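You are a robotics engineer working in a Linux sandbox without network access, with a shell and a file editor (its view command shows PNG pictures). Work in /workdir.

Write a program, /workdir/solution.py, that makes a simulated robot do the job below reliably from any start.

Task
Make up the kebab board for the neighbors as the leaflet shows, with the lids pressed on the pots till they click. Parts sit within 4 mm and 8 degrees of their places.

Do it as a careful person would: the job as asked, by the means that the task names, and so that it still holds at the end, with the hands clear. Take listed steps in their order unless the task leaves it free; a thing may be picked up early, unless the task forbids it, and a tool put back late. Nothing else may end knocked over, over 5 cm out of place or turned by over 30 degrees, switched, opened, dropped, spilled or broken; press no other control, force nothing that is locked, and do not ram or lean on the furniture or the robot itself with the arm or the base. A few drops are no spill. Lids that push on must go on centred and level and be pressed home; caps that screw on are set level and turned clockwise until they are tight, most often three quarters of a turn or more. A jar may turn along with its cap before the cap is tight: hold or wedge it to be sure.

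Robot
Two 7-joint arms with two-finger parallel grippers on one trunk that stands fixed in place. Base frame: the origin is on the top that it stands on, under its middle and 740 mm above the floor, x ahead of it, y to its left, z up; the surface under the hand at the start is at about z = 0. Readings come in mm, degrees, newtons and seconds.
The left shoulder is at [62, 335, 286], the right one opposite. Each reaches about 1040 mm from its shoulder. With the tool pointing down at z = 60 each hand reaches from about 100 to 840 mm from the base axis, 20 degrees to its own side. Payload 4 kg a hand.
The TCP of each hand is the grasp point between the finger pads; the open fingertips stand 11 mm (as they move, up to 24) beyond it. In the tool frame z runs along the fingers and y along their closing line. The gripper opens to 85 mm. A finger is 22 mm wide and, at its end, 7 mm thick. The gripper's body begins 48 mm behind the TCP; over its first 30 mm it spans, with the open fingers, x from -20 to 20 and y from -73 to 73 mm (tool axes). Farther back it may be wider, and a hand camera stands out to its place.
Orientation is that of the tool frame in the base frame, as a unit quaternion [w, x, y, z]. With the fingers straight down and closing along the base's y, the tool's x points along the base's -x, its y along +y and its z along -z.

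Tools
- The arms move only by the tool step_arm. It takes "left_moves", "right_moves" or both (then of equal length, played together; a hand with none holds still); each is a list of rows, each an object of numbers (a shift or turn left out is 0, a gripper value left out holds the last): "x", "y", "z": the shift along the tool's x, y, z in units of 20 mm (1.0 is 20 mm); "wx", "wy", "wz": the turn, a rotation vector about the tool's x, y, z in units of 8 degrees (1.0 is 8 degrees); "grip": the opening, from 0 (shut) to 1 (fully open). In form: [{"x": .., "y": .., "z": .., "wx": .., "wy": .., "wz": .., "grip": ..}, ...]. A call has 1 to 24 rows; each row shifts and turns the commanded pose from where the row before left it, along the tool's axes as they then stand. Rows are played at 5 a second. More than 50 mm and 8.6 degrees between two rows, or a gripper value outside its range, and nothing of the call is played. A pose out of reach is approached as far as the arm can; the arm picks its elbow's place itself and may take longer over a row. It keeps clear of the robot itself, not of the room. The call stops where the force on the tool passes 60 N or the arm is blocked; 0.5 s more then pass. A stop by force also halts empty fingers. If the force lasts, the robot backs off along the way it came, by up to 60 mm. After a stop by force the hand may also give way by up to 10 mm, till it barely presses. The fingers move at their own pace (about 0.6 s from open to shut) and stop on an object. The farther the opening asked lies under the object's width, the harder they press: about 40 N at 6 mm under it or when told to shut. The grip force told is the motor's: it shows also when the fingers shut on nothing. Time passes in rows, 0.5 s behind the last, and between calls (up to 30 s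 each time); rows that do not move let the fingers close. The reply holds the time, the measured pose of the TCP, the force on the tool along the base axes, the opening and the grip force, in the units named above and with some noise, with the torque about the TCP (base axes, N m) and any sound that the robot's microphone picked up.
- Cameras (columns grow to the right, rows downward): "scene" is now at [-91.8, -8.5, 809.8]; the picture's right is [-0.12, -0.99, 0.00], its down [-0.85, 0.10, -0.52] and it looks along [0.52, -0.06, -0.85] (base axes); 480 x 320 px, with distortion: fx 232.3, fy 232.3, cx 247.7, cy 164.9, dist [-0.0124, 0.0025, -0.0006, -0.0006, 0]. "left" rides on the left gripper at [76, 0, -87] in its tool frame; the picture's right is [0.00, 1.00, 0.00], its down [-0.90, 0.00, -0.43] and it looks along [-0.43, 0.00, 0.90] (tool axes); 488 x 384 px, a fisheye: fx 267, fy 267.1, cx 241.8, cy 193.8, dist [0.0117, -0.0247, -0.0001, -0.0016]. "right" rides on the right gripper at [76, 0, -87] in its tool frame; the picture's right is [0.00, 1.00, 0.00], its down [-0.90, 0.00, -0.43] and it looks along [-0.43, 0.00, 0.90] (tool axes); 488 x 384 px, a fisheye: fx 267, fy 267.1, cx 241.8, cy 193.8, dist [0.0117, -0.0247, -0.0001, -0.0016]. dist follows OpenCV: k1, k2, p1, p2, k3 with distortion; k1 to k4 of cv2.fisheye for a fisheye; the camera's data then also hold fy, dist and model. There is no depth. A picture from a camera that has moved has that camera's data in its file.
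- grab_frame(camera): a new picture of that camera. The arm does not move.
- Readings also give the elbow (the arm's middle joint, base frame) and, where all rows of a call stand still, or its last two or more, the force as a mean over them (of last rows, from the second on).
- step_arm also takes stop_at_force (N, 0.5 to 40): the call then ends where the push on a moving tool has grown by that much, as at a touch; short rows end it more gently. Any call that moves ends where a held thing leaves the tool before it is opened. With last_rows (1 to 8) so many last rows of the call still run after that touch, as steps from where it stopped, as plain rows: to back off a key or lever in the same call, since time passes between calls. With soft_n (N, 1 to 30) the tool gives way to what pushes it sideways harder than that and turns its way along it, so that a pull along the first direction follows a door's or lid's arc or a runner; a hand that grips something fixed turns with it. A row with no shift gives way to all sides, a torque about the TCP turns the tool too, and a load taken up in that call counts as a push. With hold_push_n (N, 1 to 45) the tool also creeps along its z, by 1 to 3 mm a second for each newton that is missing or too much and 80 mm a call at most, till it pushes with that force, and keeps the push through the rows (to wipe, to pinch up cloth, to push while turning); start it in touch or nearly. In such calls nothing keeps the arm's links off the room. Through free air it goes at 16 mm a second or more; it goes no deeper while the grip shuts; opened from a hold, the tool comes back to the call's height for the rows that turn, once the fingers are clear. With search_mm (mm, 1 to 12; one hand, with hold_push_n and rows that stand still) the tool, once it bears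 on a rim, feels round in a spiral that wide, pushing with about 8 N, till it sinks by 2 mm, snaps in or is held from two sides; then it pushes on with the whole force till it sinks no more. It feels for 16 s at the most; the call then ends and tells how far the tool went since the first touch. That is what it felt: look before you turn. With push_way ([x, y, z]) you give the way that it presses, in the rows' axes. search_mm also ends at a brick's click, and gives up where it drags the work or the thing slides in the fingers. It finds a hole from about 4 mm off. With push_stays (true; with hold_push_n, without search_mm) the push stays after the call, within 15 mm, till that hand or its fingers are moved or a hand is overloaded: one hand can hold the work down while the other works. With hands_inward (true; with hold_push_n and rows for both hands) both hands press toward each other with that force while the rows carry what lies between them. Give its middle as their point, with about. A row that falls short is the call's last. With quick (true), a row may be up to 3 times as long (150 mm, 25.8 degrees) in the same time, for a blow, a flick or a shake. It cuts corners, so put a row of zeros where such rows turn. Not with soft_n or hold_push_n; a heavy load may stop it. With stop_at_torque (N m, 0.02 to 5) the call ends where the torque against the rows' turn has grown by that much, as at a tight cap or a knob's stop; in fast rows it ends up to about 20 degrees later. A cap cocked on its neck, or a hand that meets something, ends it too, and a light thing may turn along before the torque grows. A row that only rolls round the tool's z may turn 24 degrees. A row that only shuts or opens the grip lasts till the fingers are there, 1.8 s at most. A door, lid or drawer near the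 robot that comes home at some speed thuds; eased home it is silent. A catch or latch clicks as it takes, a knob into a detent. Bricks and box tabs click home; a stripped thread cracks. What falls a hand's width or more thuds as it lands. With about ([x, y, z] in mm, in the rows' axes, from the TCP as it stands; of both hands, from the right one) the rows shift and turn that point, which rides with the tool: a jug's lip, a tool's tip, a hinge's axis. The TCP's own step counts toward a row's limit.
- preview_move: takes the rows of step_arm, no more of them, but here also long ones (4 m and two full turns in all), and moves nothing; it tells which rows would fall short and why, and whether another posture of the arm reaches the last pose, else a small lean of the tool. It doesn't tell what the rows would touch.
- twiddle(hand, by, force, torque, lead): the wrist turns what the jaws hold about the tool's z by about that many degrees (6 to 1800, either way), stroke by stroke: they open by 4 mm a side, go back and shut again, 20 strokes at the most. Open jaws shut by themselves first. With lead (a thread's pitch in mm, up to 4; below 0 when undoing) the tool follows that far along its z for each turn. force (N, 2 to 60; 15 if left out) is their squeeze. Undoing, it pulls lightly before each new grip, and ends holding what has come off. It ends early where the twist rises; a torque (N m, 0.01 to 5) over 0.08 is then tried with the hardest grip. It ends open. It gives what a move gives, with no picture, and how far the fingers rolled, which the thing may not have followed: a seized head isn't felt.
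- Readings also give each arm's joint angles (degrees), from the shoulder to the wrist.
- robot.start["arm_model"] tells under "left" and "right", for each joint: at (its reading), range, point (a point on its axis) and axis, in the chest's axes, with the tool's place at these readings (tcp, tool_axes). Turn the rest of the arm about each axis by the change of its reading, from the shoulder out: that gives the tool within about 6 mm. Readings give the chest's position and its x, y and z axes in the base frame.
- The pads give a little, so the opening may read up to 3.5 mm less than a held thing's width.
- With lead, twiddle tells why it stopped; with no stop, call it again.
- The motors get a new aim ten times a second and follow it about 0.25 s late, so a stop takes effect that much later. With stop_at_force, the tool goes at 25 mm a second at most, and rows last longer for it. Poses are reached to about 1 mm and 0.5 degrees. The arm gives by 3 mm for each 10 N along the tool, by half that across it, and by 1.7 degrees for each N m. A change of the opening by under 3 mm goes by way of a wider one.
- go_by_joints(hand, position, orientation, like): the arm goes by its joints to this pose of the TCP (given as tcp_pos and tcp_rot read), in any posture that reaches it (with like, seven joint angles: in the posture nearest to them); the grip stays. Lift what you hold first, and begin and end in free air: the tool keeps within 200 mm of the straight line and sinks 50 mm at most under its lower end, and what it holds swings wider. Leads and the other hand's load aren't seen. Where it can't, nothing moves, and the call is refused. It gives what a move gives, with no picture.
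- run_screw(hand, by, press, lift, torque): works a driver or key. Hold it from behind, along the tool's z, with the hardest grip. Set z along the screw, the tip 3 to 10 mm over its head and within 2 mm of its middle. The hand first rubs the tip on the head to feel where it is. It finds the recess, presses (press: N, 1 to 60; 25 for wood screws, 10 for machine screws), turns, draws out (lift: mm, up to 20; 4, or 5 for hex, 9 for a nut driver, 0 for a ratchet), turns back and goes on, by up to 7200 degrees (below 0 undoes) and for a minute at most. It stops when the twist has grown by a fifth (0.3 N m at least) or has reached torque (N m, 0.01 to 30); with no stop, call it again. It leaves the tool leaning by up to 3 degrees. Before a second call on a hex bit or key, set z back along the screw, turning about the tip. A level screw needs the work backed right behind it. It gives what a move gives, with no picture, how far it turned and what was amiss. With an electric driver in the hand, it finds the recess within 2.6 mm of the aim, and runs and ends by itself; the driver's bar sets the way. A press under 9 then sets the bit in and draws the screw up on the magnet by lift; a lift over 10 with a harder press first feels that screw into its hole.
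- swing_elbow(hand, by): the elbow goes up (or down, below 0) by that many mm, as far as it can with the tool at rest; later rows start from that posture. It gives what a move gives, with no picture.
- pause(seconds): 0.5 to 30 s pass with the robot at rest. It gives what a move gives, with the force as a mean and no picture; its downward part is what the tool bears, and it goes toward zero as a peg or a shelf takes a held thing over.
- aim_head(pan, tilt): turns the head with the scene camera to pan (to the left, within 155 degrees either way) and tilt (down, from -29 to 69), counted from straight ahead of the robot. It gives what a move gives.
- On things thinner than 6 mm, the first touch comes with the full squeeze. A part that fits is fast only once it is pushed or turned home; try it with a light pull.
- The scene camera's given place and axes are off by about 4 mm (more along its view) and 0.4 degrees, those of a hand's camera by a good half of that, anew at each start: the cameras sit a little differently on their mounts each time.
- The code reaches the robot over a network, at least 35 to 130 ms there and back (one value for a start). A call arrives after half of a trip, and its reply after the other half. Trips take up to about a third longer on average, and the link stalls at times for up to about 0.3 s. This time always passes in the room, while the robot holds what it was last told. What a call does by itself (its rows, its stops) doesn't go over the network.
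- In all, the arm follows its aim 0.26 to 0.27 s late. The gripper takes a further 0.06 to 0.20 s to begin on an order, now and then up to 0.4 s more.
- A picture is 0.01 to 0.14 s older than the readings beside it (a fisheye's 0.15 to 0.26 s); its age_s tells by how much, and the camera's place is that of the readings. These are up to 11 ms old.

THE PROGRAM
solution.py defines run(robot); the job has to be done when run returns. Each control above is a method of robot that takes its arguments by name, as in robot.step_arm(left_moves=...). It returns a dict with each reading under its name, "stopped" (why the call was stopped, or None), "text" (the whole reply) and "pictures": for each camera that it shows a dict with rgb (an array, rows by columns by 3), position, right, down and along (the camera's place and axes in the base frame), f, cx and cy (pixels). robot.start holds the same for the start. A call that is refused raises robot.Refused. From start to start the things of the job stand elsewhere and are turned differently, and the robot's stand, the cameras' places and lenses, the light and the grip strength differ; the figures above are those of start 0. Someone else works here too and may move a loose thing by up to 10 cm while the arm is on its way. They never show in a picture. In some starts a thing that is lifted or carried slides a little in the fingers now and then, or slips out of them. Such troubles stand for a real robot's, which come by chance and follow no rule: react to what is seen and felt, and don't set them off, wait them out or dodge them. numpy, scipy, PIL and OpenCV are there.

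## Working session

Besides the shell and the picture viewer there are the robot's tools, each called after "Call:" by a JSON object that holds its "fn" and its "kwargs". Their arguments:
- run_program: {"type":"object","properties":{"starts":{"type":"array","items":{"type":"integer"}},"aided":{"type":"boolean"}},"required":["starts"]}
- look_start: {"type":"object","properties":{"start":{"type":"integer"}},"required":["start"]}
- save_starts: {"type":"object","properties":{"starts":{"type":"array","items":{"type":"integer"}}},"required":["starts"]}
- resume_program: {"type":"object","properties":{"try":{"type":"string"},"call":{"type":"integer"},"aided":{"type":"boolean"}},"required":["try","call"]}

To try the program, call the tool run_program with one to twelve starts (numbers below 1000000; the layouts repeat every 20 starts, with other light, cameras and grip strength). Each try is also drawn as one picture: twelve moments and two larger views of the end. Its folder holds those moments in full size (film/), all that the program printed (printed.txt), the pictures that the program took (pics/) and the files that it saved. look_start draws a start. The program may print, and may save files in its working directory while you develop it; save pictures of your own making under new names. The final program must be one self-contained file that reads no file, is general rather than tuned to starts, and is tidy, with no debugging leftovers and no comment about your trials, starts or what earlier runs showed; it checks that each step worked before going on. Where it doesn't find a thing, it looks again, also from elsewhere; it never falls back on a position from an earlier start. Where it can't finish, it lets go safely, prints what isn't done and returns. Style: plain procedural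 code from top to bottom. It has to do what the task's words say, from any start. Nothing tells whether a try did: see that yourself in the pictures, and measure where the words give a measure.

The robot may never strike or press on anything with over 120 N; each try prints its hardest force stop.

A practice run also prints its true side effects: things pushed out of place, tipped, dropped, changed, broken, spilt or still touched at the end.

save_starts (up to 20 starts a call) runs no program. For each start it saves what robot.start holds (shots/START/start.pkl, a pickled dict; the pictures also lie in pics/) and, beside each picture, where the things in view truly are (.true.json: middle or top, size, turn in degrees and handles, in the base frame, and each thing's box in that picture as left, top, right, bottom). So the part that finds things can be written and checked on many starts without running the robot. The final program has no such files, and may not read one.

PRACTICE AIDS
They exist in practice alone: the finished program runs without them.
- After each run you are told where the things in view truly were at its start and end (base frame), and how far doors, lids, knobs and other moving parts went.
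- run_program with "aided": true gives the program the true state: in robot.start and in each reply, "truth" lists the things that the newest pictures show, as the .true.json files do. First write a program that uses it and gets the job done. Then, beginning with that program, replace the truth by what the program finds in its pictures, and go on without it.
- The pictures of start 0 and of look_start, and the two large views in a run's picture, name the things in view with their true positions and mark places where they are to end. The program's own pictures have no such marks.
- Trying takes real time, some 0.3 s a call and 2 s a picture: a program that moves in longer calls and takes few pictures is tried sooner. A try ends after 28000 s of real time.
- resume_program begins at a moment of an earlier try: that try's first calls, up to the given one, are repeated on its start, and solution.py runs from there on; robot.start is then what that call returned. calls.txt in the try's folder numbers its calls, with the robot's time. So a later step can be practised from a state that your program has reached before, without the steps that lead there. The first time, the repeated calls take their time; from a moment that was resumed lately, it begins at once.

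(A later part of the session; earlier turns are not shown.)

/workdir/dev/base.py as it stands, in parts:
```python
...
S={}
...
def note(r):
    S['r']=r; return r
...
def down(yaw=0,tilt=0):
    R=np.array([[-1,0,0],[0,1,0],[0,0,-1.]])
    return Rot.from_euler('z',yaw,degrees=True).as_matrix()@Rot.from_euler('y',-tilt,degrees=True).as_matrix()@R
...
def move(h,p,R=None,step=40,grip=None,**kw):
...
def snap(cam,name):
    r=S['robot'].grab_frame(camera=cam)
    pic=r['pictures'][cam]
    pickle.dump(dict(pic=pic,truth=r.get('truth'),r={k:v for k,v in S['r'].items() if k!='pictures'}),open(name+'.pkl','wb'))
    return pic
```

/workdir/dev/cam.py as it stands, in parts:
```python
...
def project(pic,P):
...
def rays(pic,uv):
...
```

View /workdir/out/a.png

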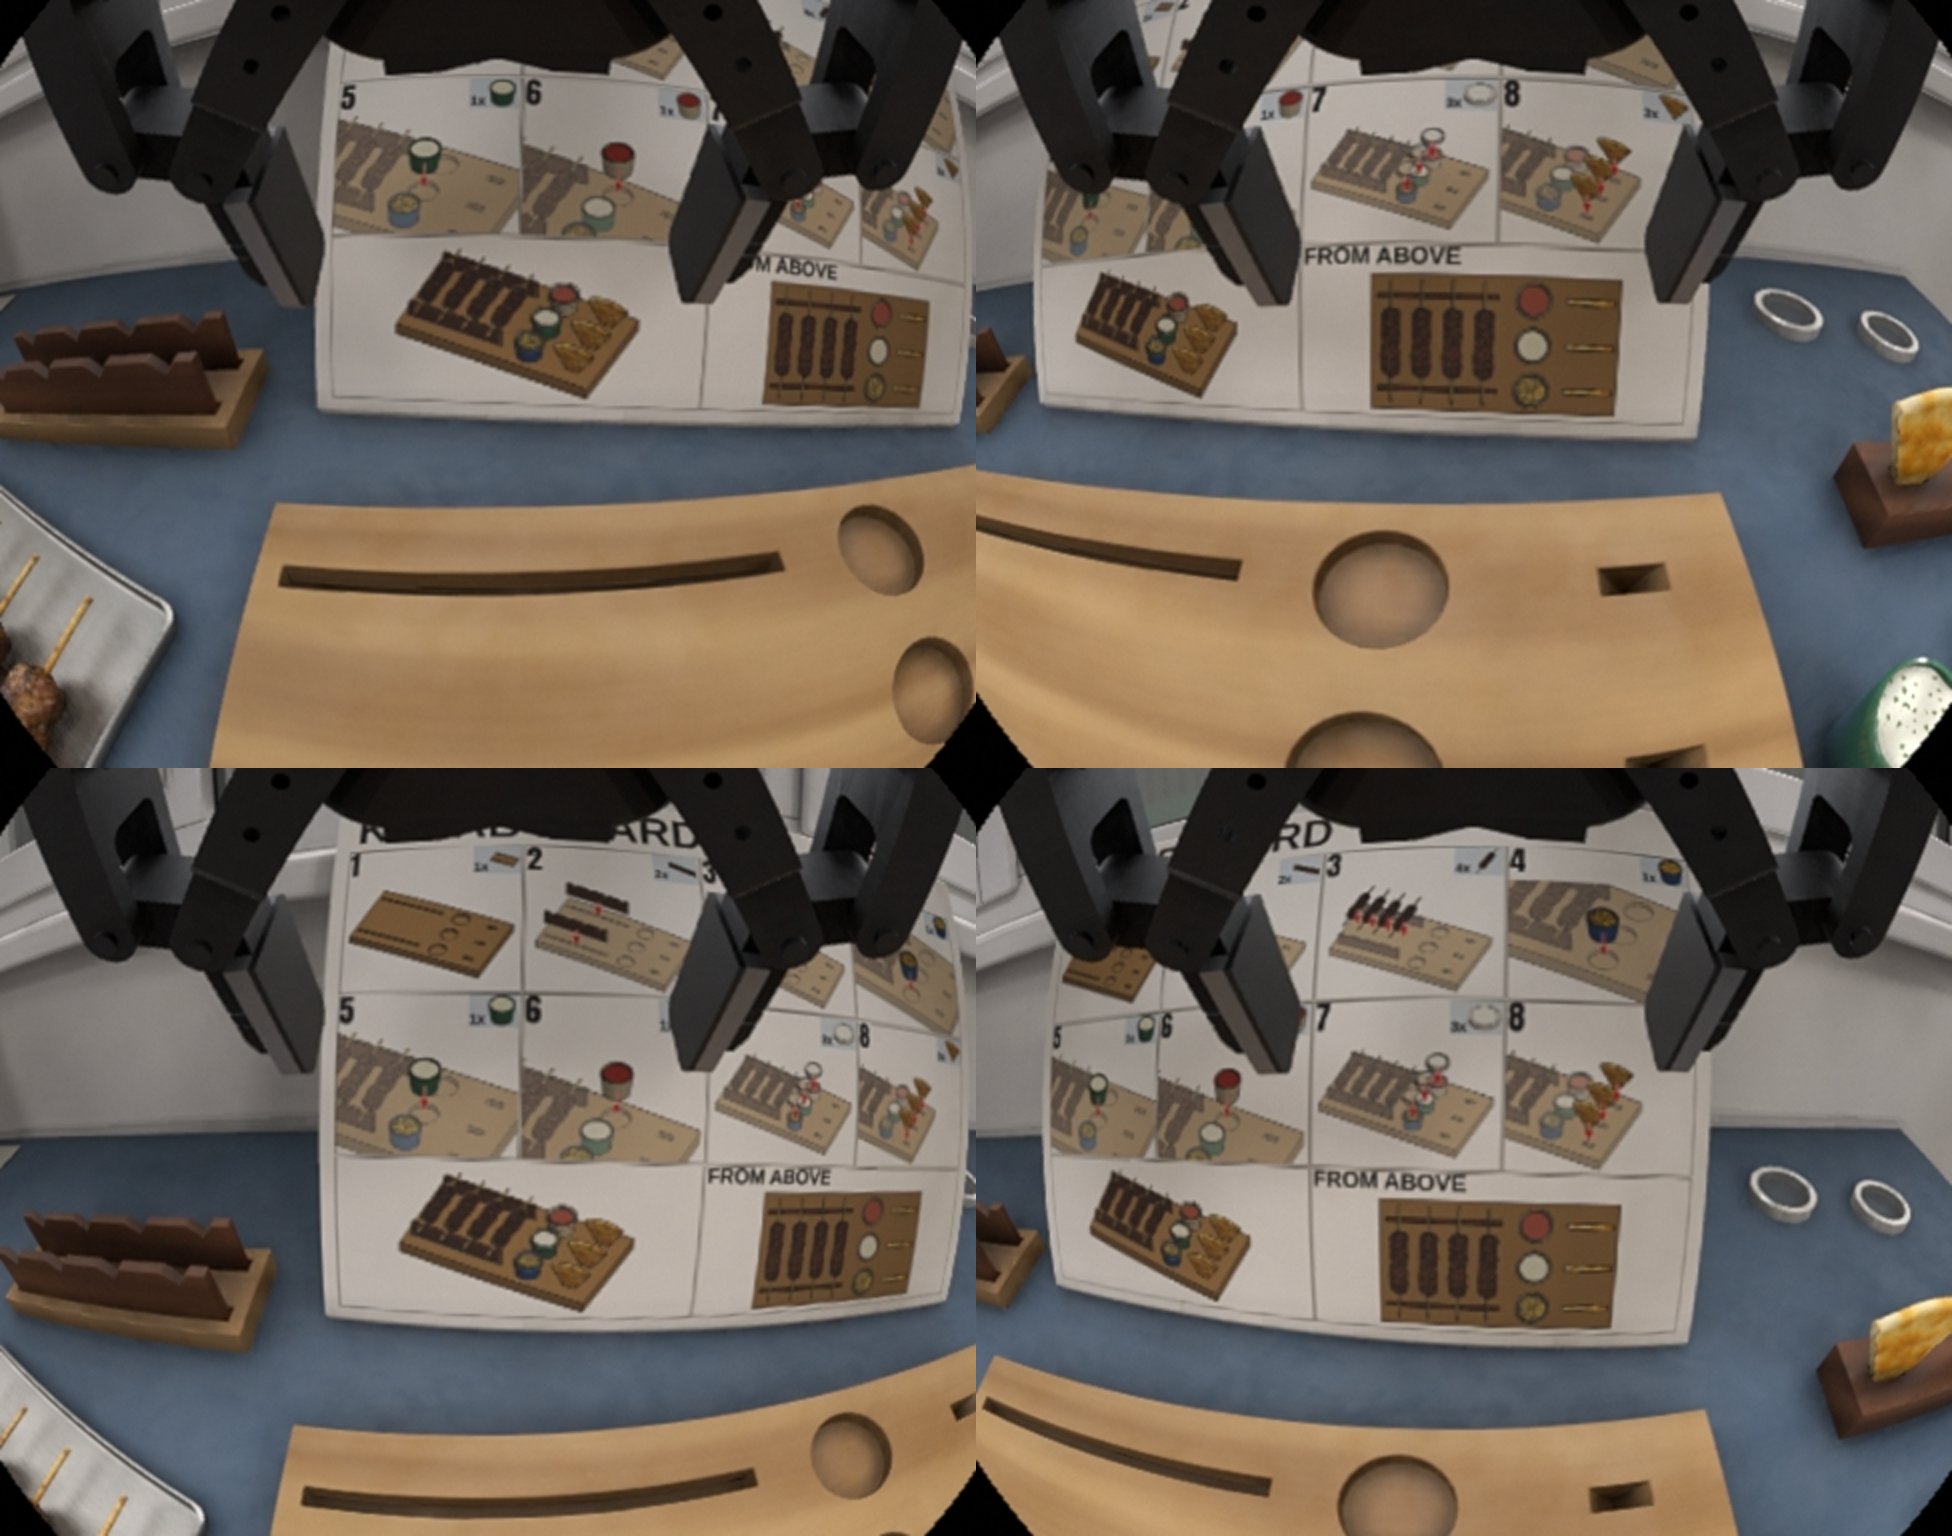

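```bash
cd /workdir; cat > dev/t1.py <<'E'
import sys; sys.path.insert(0,'dev')
from cam import *
import pickle
P=[pickle.load(open(f'runs/003_start0/leaf{i}.pkl','rb'))['pic'] for i in range(9)]
def tri(obs):
    A=np.zeros((3,3));b=np.zeros(3)
    for pic,uv in obs:
        d=rays(pic,uv);M=np.eye(3)-np.outer(d,d);A+=M;b+=M@pic['position']
    return np.linalg.solve(A,b)
def un(x,y):
    i=(3,5,6,8)[(x>=976)+2*(y>=768)]
    return P[i],(487-((x%976)-0.5)/2,383-((y%768)-0.5)/2)
print('BL',tri([un(319,408),un(1041,403),un(327,1314),un(1057,1284)]))
print('BR',tri([un(962,425),un(1697,438),un(948,1301),un(1688,1343)]))
print('x',tri([un(1301,242),un(705,1166),un(1311,1167)]))
print('x',tri([un(707,1005),un(1315,1001)]))
print('x',tri([un(525,992),un(1158,1011)]))
print('x',tri([un(1509,846),un(857,915)]))
E
python3 dev/t1.py
```

```text
BL [527.25327509 187.60526227  -0.54638735]
BR [ 495.07074744 -229.33441738    7.85977607]
x [559.01351482 -24.98017124  84.19452192]
x [604.77736064 -27.34213652 158.72206946]
x [606.80340881  72.70080322 160.67153165]
x [ 618.98071531 -128.68111863  229.48253802]
```

View /workdir/runs/003_start0/film.png

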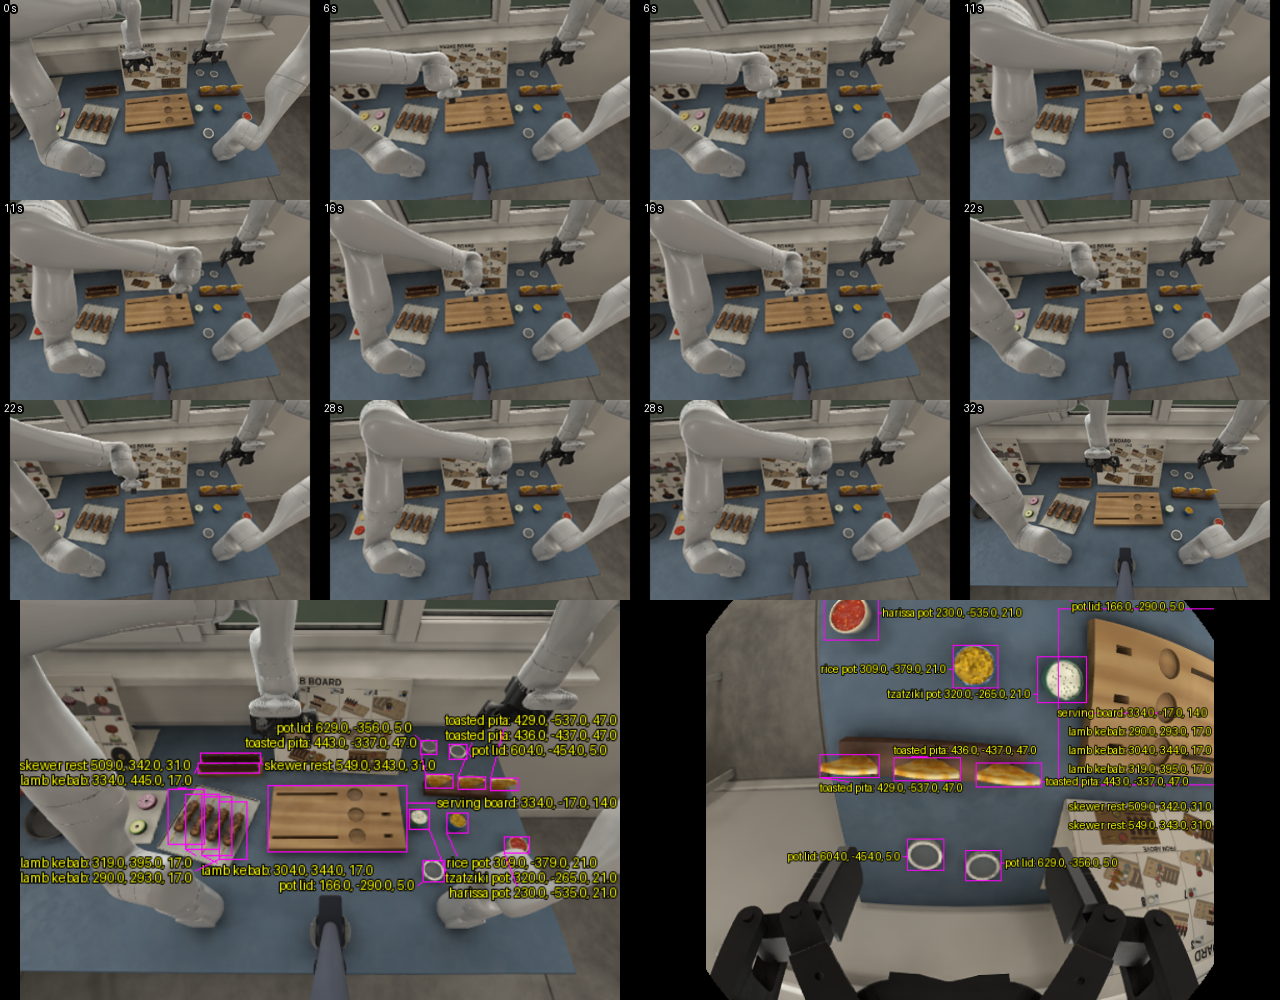

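```bash
cd /workdir; cat dev/base.py > solution.py; cat >> solution.py <<'E'
CAM=np.array([76,0,-87.]); LOOK=np.array([-0.4315,0,0.9021])
def view(h,target,dist,yaw,tilt,name,up=0):
    R=down(yaw,tilt)
    look=R@Rot.from_euler('y',-up,degrees=True).as_matrix()@LOOK
    p=np.array(target,float)-dist*look-R@CAM
    move(h,p,R); note(S['robot'].pause(seconds=0.5)); snap(h,name)
def run(robot):
    S['robot']=robot; note(robot.start)
    move('right',[400,-450,300])
    move('left',[380,60,220],down(0,20))
    view('left',[527,-118,40],150,0,25,'above',up=-8)
    view('left',[535,85,40],150,0,25,'final',up=-8)
    view('left',[575,-75,120],160,0,30,'s7',up=-8)
    view('left',[570,-175,120],160,0,30,'s8',up=-8)
    view('left',[610,-80,195],160,0,30,'s3',up=-8)
    move('left',[380,60,220],down(0,0))
    for i,y in enumerate([-150,-80,0,80,150]):
        for j,x in enumerate([290,400]):
            move('left',[x,y,150],down(0,0)); note(robot.pause(seconds=0.5)); snap('left','board%d%d'%(i,j))
    move('left',[330,-17,270],down(0,-20)); note(robot.pause(seconds=0.5)); snap('left','boardtop')
    move('left',[380,342,200],down(0,0))
    view('left',[509,342,31],180,0,25,'rest0',up=-10)
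    view('left',[529,342,31],200,0,-10,'rest1',up=-10)
    view('left',[529,342,31],200,0,0,'rest2',up=0)
    move('left',[380,342,200],down(0,0))
    view('left',[304,344,17],190,0,0,'keb0',up=-20)
    view('left',[304,344,17],170,-75,0,'keb1',up=-20)
    view('left',[290,293,17],170,-75,0,'keb2',up=0)
    move('left',[380,342,300],down(0,0))
    move('right',[330,-437,200],down(0,0))
    view('right',[436,-437,50],170,0,20,'pita0',up=-5)
    view('right',[436,-437,50],170,0,0,'pita1',up=-25)
    move('right',[500,-400,200],down(0,0))
    view('right',[604,-454,5],140,0,0,'lid0',up=-20)
    view('right',[604,-454,5],150,0,15,'lid1',up=0)
    move('right',[500,-400,200],down(0,0))
    move('right',[380,-320,200],down(0,0))
    view('right',[320,-265,30],140,0,0,'pot0',up=-10)
    view('right',[309,-379,30],140,0,0,'pot1',up=-10)
    move('right',[380,-320,250],down(0,0))
E
```

```text
(no output)
```

Call:
{"fn": "run_program", "kwargs": {"starts": [0]}}

```text
start 0: the program ran to its end; ended at 98 s after 95 calls; force stops 1, the hardest at 60 N; side effects: none; picture: runs/004_start0/film.png
truly, at the start (base frame, mm): serving board middle [334.0, -17.0, 14.0], turned -89.0 degrees; skewer rest middle [509.0, 342.0, 31.0], turned -88.0 degrees; skewer rest middle [549.0, 343.0, 31.0], turned -88.0 degrees; lamb kebab middle [334.0, 445.0, 17.0], turned -18.0 degrees; lamb kebab middle [319.0, 395.0, 17.0], turned -17.0 degrees; lamb kebab middle [304.0, 344.0, 17.0], turned -15.0 degrees; lamb kebab middle [290.0, 293.0, 17.0], turned -14.0 degrees; rice pot middle [309.0, -379.0, 21.0], turned -59.0 degrees; toasted pita middle [443.0, -337.0, 47.0], turned -94.0 degrees; tzatziki pot middle [320.0, -265.0, 21.0], turned 80.0 degrees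; toasted pita middle [436.0, -437.0, 47.0], turned -94.0 degrees; harissa pot middle [230.0, -535.0, 21.0], turned 30.0 degrees; toasted pita middle [429.0, -537.0, 47.0], turned -94.0 degrees; pot lid middle [604.0, -454.0, 5.0], turned 135.0 degrees; pot lid middle [629.0, -356.0, 5.0], turned -111.0 degrees; pot lid middle [166.0, -290.0, 5.0], turned 64.0 degrees
truly, at the end (base frame, mm): serving board middle [334.0, -17.0, 14.0], turned -89.0 degrees; skewer rest middle [509.0, 342.0, 31.0], turned -88.0 degrees; skewer rest middle [549.0, 343.0, 31.0], turned -88.0 degrees; lamb kebab middle [334.0, 445.0, 17.0], turned -18.0 degrees; lamb kebab middle [319.0, 395.0, 17.0], turned -17.0 degrees; lamb kebab middle [304.0, 344.0, 17.0], turned -15.0 degrees; lamb kebab middle [290.0, 293.0, 17.0], turned -14.0 degrees; rice pot middle [309.0, -379.0, 21.0], turned -59.0 degrees; toasted pita middle [443.0, -337.0, 47.0], turned -94.0 degrees; tzatziki pot middle [320.0, -265.0, 21.0], turned 80.0 degrees; toasted pita middle [436.0, -437.0, 47.0], turned -94.0 degrees; harissa pot middle [230.0, -535.0, 21.0], turned 30.0 degrees; toasted pita middle [429.0, -537.0, 47.0], turned -94.0 degrees; pot lid middle [604.0, -454.0, 5.0], turned 135.0 degrees; pot lid middle [629.0, -356.0, 5.0], turned -111.0 degrees; pot lid middle [166.0, -290.0, 5.0], turned 64.0 degrees
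-0.5, -0.1] gap 85.2 []
left t 63.5 to [361.6 344.  119.1] err [-1.2 -0.3  0.1] [-0.11  0.34  0.  ] [-33.3, 22.0, -38.4, 127.3, 22.2, 37.6, 159.0] F [-0.3, 0.4, -0.3] gap 85.2 []
left t 67.3 to [319.4 286.5  99.2] err [ 1.3  0.5 -0.9] [-0.28 -0.36 -0.14] [-44.2, 48.0, -83.0, 135.0, 61.3, 57.2, 175.4] F [0.1, -0.6, 1.0] gap 85.2 []
left t 69.3 to [290.7 290.4  83.4] err [-0.6  1.7  0.8] [ 0.25 -0.05  0.11] [-43.4, 50.0, -84.1, 140.9, 65.7, 57.0, 166.8] F [-0.5, 0.7, 0.8] gap 85.2 []
left t 73.1 to [380 342 300] err [ 0.8 -0.2  0.3] [ 0.11  0.11 -0.23] [-66.9, 30.2, -96.0, 103.2, 30.4, 81.7, 145.3] F [0.1, -0.1, 0.7] gap 85.2 []
right t 74.6 to [ 330 -437  200] err [0.  1.5 0. ] [ 0.   -0.11  0.  ] [-81.8, 45.4, -99.8, 120.9, 46.6, 75.1, 142.7] F [-0.5, -0.5, 0.5] gap 85.4 []
right t 76.2 to [ 426.6 -437.   123.4] err [-0.  -0.6  0.8] [ 0.04  0.08 -0.23] [-75.1, 49.5, -83.9, 131.1, 79.2, 48.3, 122.8] F [-1.3, 0.6, 0.6] gap 85.4 []
right t 78.5 to [ 510.3 -437.   133. ] err [-0.7 -0.5 -1.5] [0.34 0.11 0.11] [-53.0, 57.0, -75.6, 96.5, 57.2, 74.4, 145.5] F [0.2, -0.6, 0.3] gap 85.4 []
right t 81.5 to [ 500 -400  200] err [-0.2 -0.7 -0.2] [-0.23  0.34  0.23] [-51.2, 50.7, -80.8, 94.2, 50.7, 80.6, 143.9] F [0.0, 0.0, 0.2] gap 85.4 []
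stopped stopped in row 6 (right hand): the force on the tool passed its limit at 60 N (the readings are from after the stop); the commanded pose is now the measured one
right t 83.6 to [ 666.4 -454.    57.3] err [-3.6  2.6  5.5] [-0.34 -4.36  0.34] [-38.5, 69.8, -67.3, 70.6, 64.9, 73.1, 155.0] F [-0.3, 1.1, 0.3] gap 85.4 []
right t 85.9 to [ 602.4 -454.    54.6] err [-0.3  0.3  0.1] [-0.26 -0.17  0.2 ] [-50.9, 64.0, -67.2, 98.0, 76.3, 54.3, 138.2] F [-0.8, -0.2, 0.6] gap 85.4 []
right t 88.8 to [ 500 -400  200] err [ 1.8  1.  -0.4] [-0.23 -0.34 -0.11] [-50.8, 49.3, -79.2, 94.4, 49.7, 78.9, 144.4] F [-0.4, 1.7, 0.1] gap 85.4 []
right t 91.0 to [ 380 -320  200] err [-0.5  1.   2.6] [ 0.34  0.34 -0.23] [-55.9, 39.3, -89.4, 115.7, 42.0, 70.0, 129.2] F [0.2, -0.1, 0.0] gap 85.4 []
right t 92.4 to [ 358.4 -265.    77.9] err [-0.8 -1.1 -0.5] [-0.23  0.23  0.23] [-33.6, 45.1, -68.2, 129.1, 59.8, 49.7, 105.2] F [-0.1, -0.5, 0.9] gap 85.4 []
right t 94.8 to [ 347.4 -379.    77.9] err [-0.3 -0.4  0.5] [0.23 0.11 0.23] [-57.6, 46.2, -71.6, 131.4, 61.6, 50.9, 124.1] F [0.3, -0.2, -0.4] gap 85.4 []
right t 97.6 to [ 380 -320  250] err [0.4 0.3 0.1] [-0.11 -0.23 -0.23] [-60.0, 33.7, -92.8, 110.4, 35.3, 74.6, 135.9] F [-0.7, -0.3, -0.2] gap 85.4 []
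```

```bash
cd /workdir; cat > dev/show.py <<'E'
import sys,pickle,cv2,numpy as np
d=sys.argv[1]; sc=float(sys.argv[2]); nc=int(sys.argv[3]); names=sys.argv[4:]
ims=[]
for n in names:
    if n.endswith('.png'): im=cv2.imread(f'{d}/{n}')
    else: im=pickle.load(open(f'{d}/{n}.pkl','rb'))['pic']['rgb'][:,:,::-1]
    if im.shape[0]==384: im=im[::-1,::-1]
    c=np.zeros((384,488,3),np.uint8); c[:im.shape[0],:im.shape[1]]=im[:384,:488]
    im=cv2.resize(c,None,fx=sc,fy=sc,interpolation=cv2.INTER_CUBIC)
    cv2.putText(im,n[-16:],(5,15),0,0.5,(0,255,255),1); ims.append(im)
while len(ims)%nc: ims.append(ims[0]*0)
cv2.imwrite('out/a.png',np.vstack([np.hstack(ims[i:i+nc]) for i in range(0,len(ims),nc)]))
E
python3 dev/show.py runs/004_start0 2 2 above final s7 s3; cp out/a.png out/b.png;  python3 dev/show.py runs/004_start0 1.33 3 rest0 rest1 keb0 keb1 pita0 lid0 lid1 pot0 pot1
```

```text
(no output)
```

View /workdir/out/b.png

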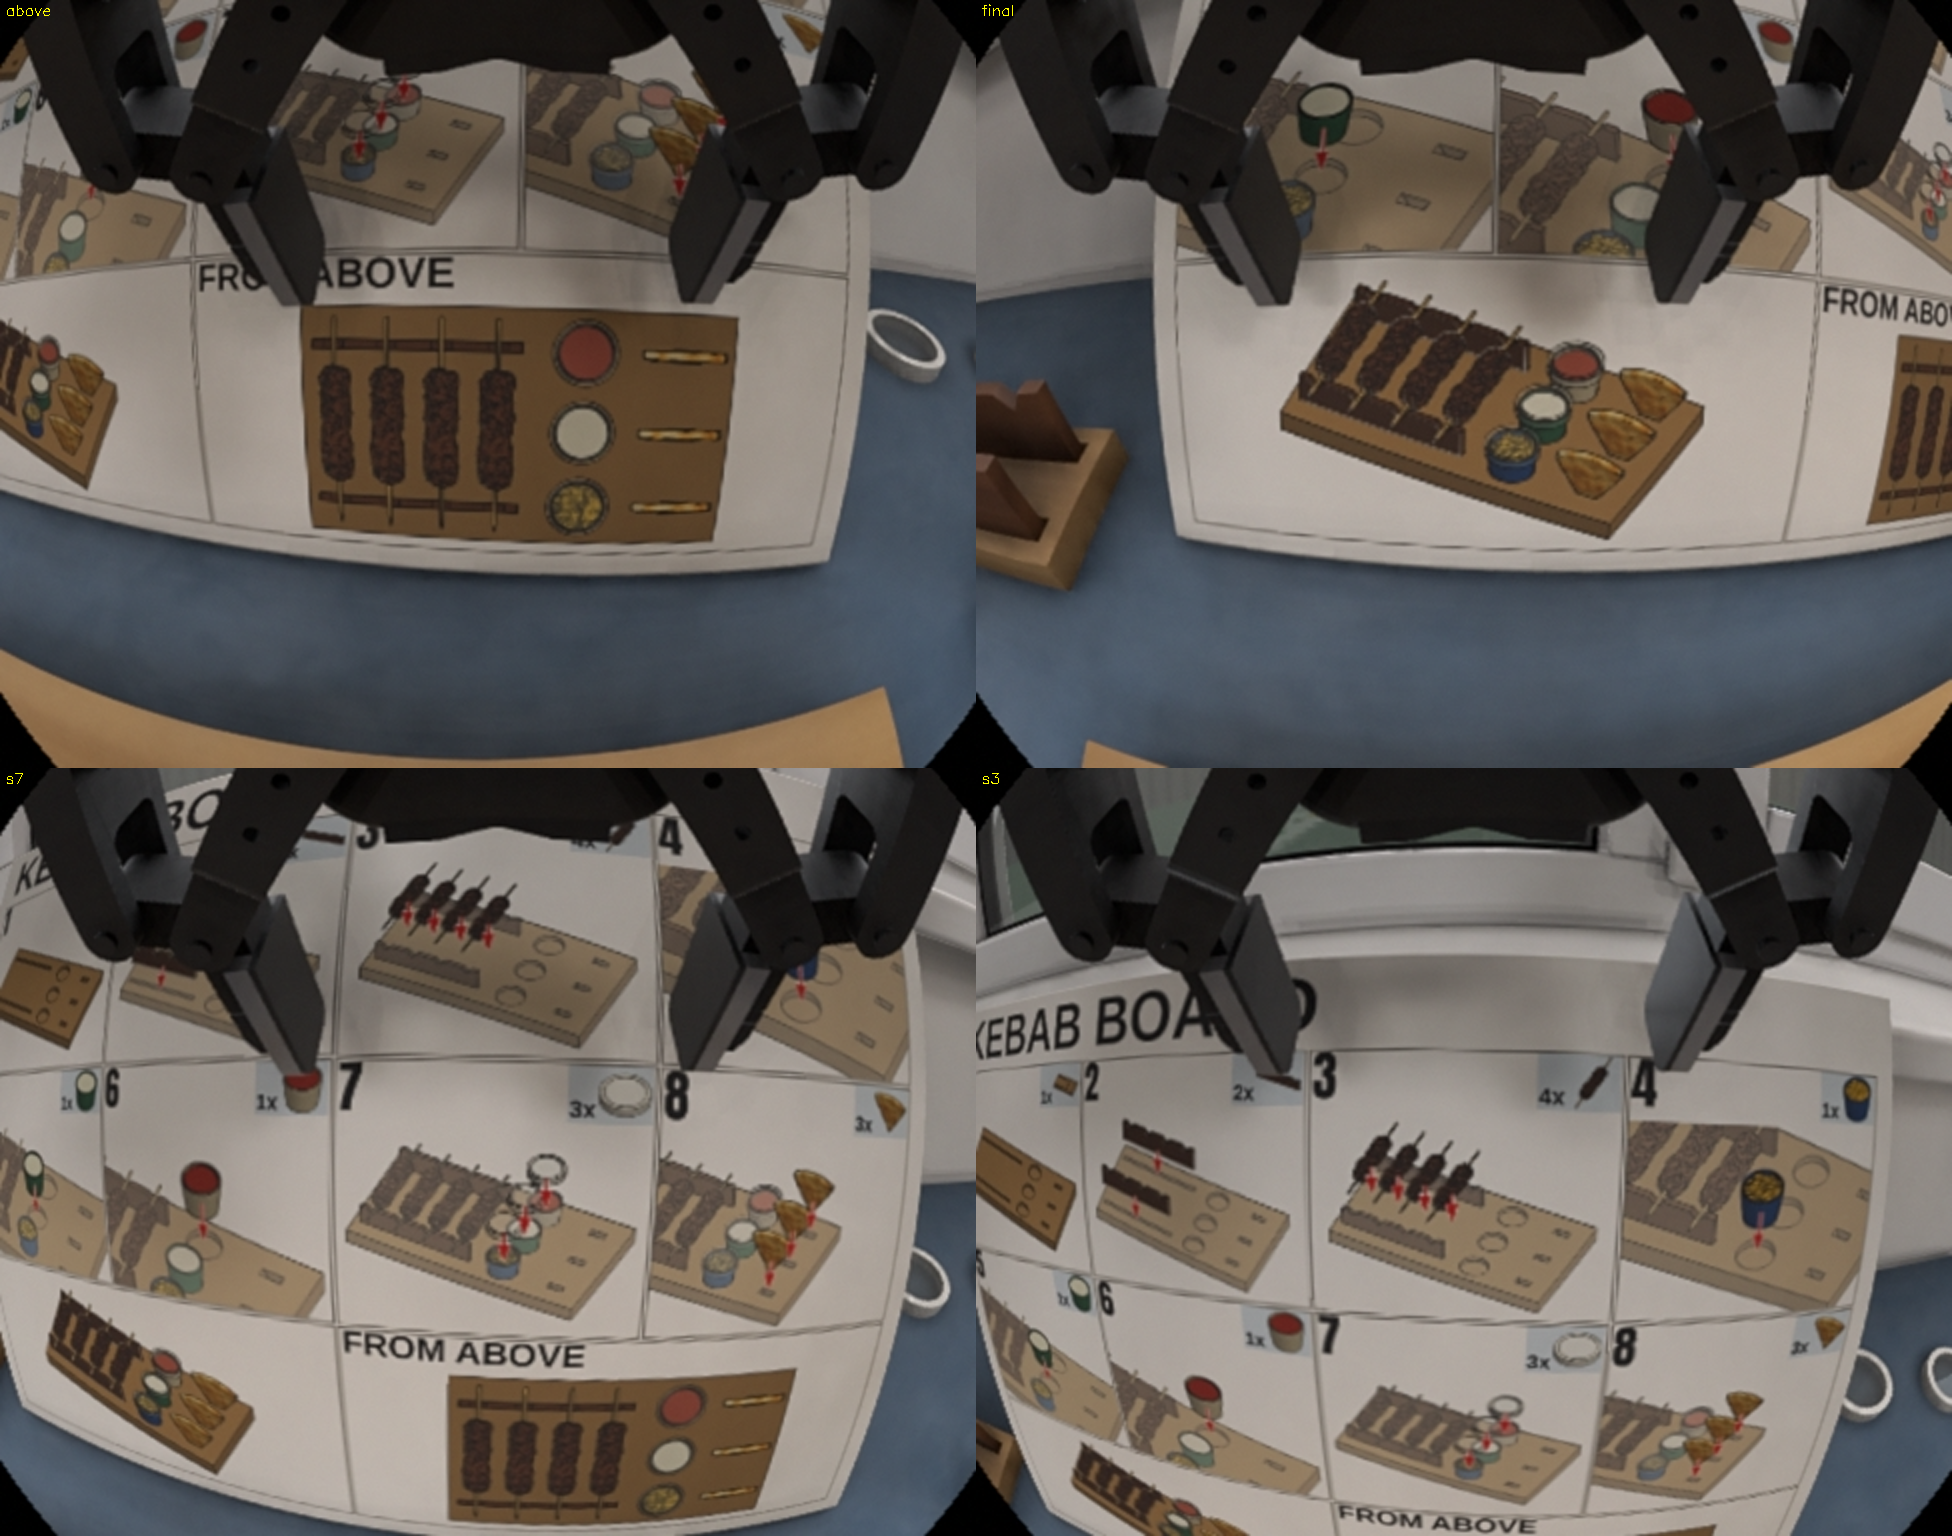

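View /workdir/out/a.png

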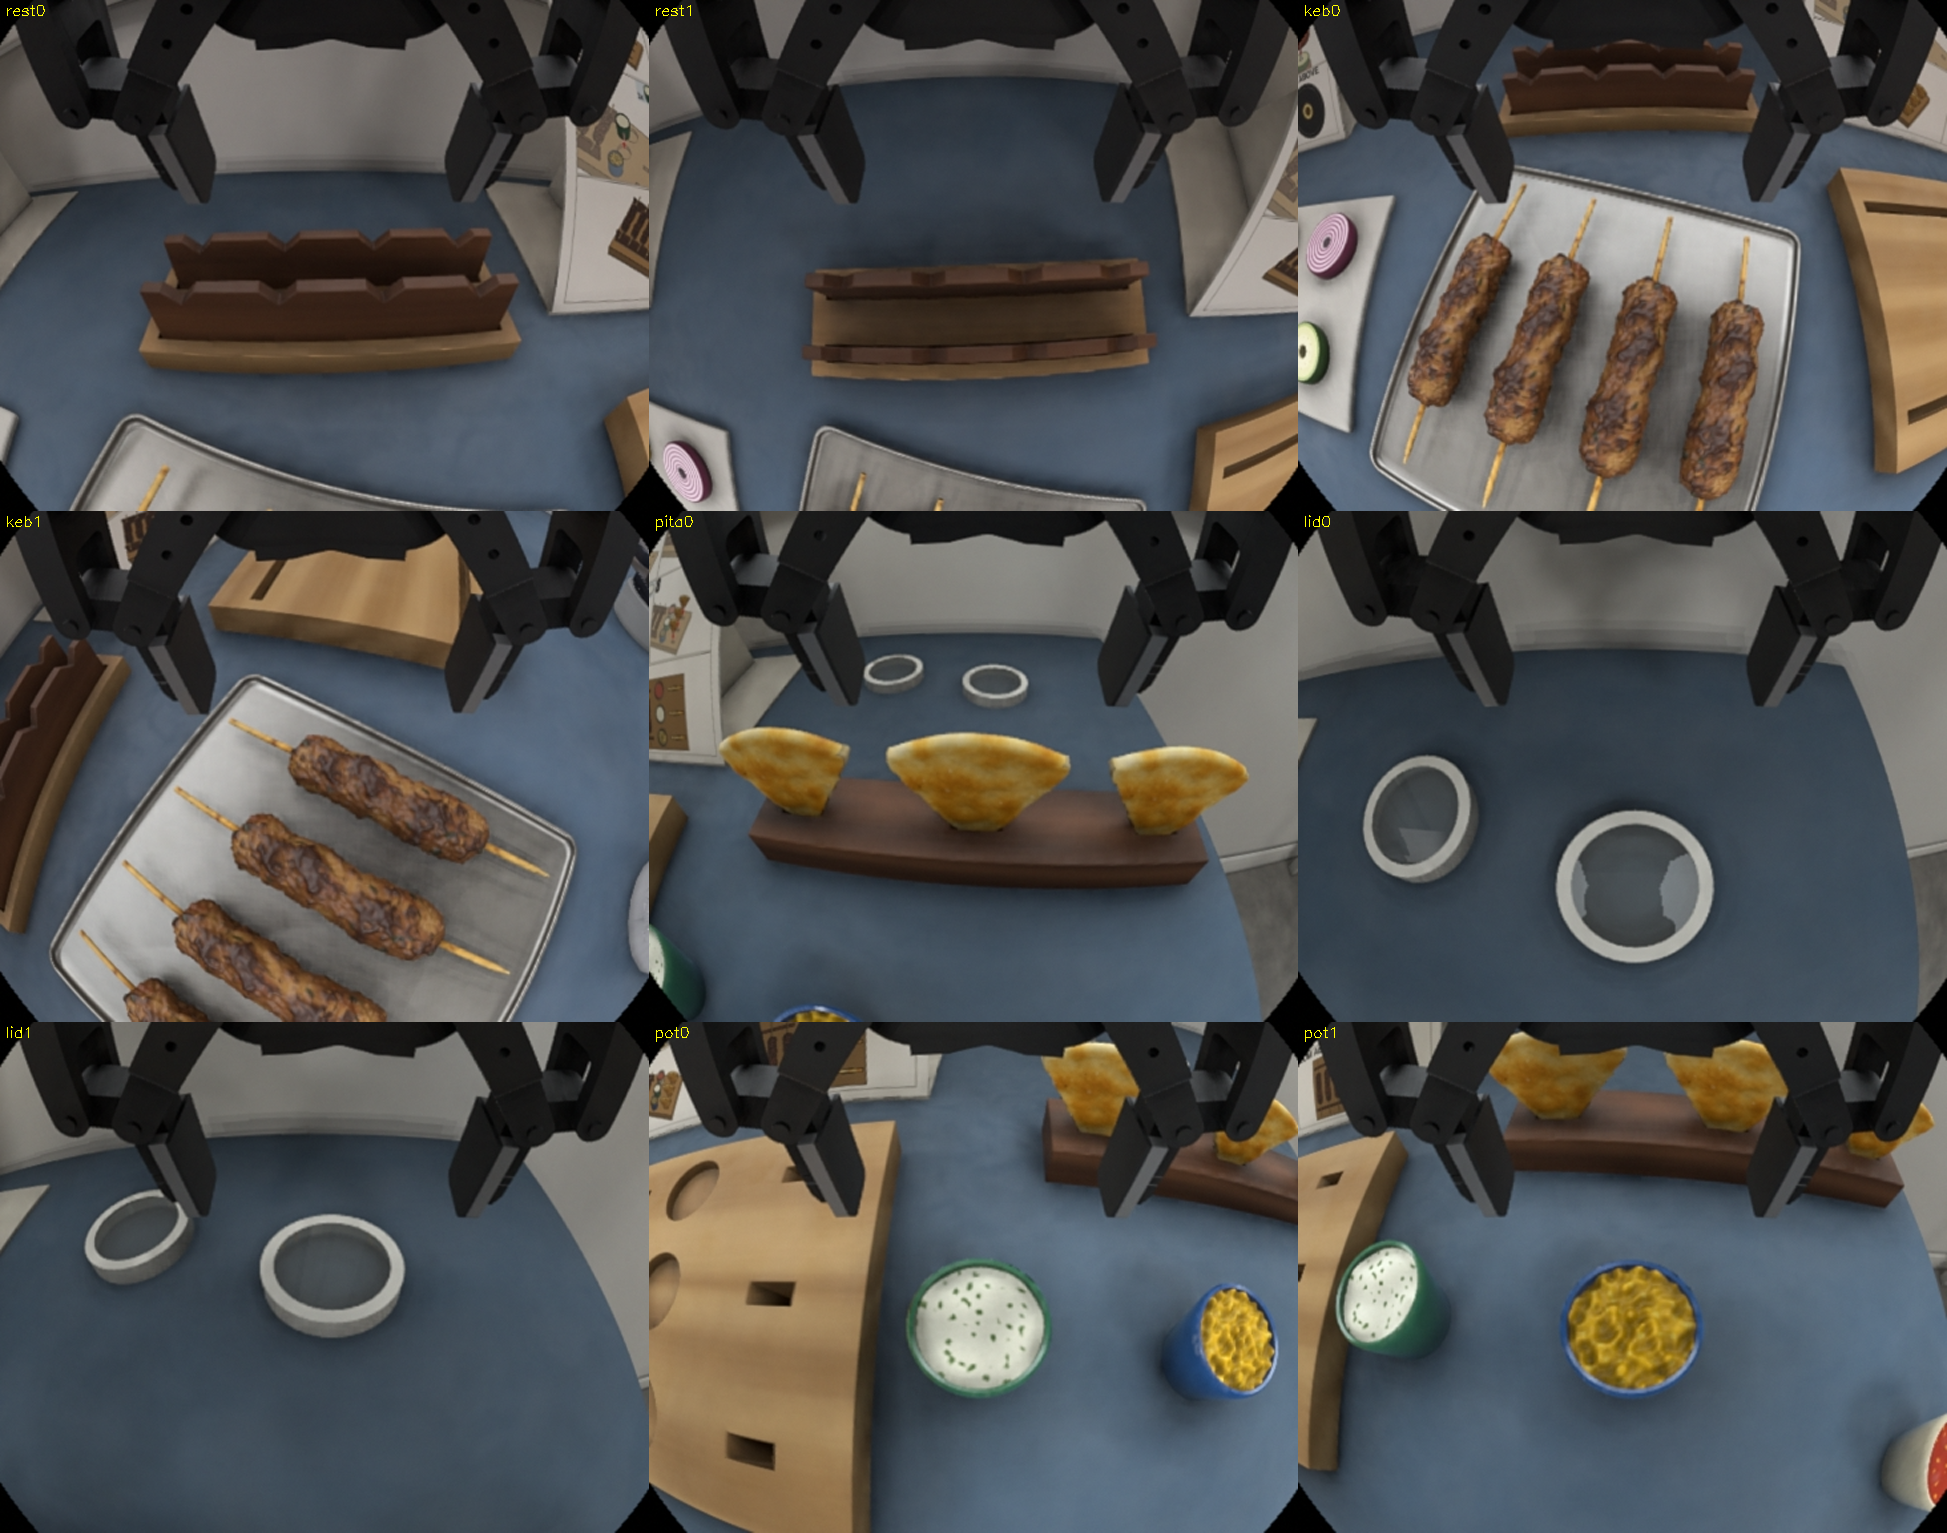

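```bash
cd /workdir; cat > dev/t2.py <<'E'
import sys; sys.path.insert(0,'dev')
from cam import *
import pickle
L=lambda n,d='004_start0': pickle.load(open(f'runs/{d}/{n}.pkl','rb'))['pic']
pic=L('above')
cs=np.array([(300,305),(739,318),(713,541),(312,526)],float)
cs=np.stack([487-(cs[:,0]-.5)/2,383-(cs[:,1]-.5)/2],1)
d=rays(pic,cs); A=np.array([pic['right'],pic['down'],pic['along']])
n=d@A.T; n=n[:,:2]/n[:,2:]
H=cv2.getPerspectiveTransform(np.float32([(-200,110),(200,110),(200,-110),(-200,-110)]),np.float32(n))
s=4
U,V=np.meshgrid(np.arange(-210,210,1/s),np.arange(120,-120,-1/s))
q=np.stack([U,V,np.ones_like(U)],-1)@H.T
P=(q/q[...,2:])@A+pic['position']
uv=project(pic,P).astype(np.float32)
im1=cv2.remap(pic['rgb'],uv[...,0],uv[...,1],cv2.INTER_CUBIC)
im1=np.clip(im1*1.6,0,255).astype(np.uint8)
def grid(im):
    for u in range(-200,201,20):
        cv2.line(im,((u+210)*s,0),((u+210)*s,12),(255,255,0)); cv2.putText(im,str(u),((u+210)*s-12,26),0,0.4,(255,255,0))
    for v in range(-100,101,20):
        cv2.line(im,(0,(120-v)*s),(12,(120-v)*s),(255,255,0)); cv2.putText(im,str(v),(14,(120-v)*s+4),0,0.4,(255,255,0))
    return im
pic=L('boardtop'); a=np.radians(-89); ex=np.array([np.cos(a),np.sin(a),0]); ey=np.array([-np.sin(a),np.cos(a),0])
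P=np.array([334,-17,28])+U[...,None]*ex+V[...,None]*ey
uv=project(pic,P).astype(np.float32)
im2=cv2.remap(pic['rgb'],uv[...,0],uv[...,1],cv2.INTER_CUBIC)
cv2.imwrite('out/a.png',np.vstack([grid(im1),grid(im2)])[:,:,::-1])
E
python3 dev/t2.py
```

```text
(no output)
```

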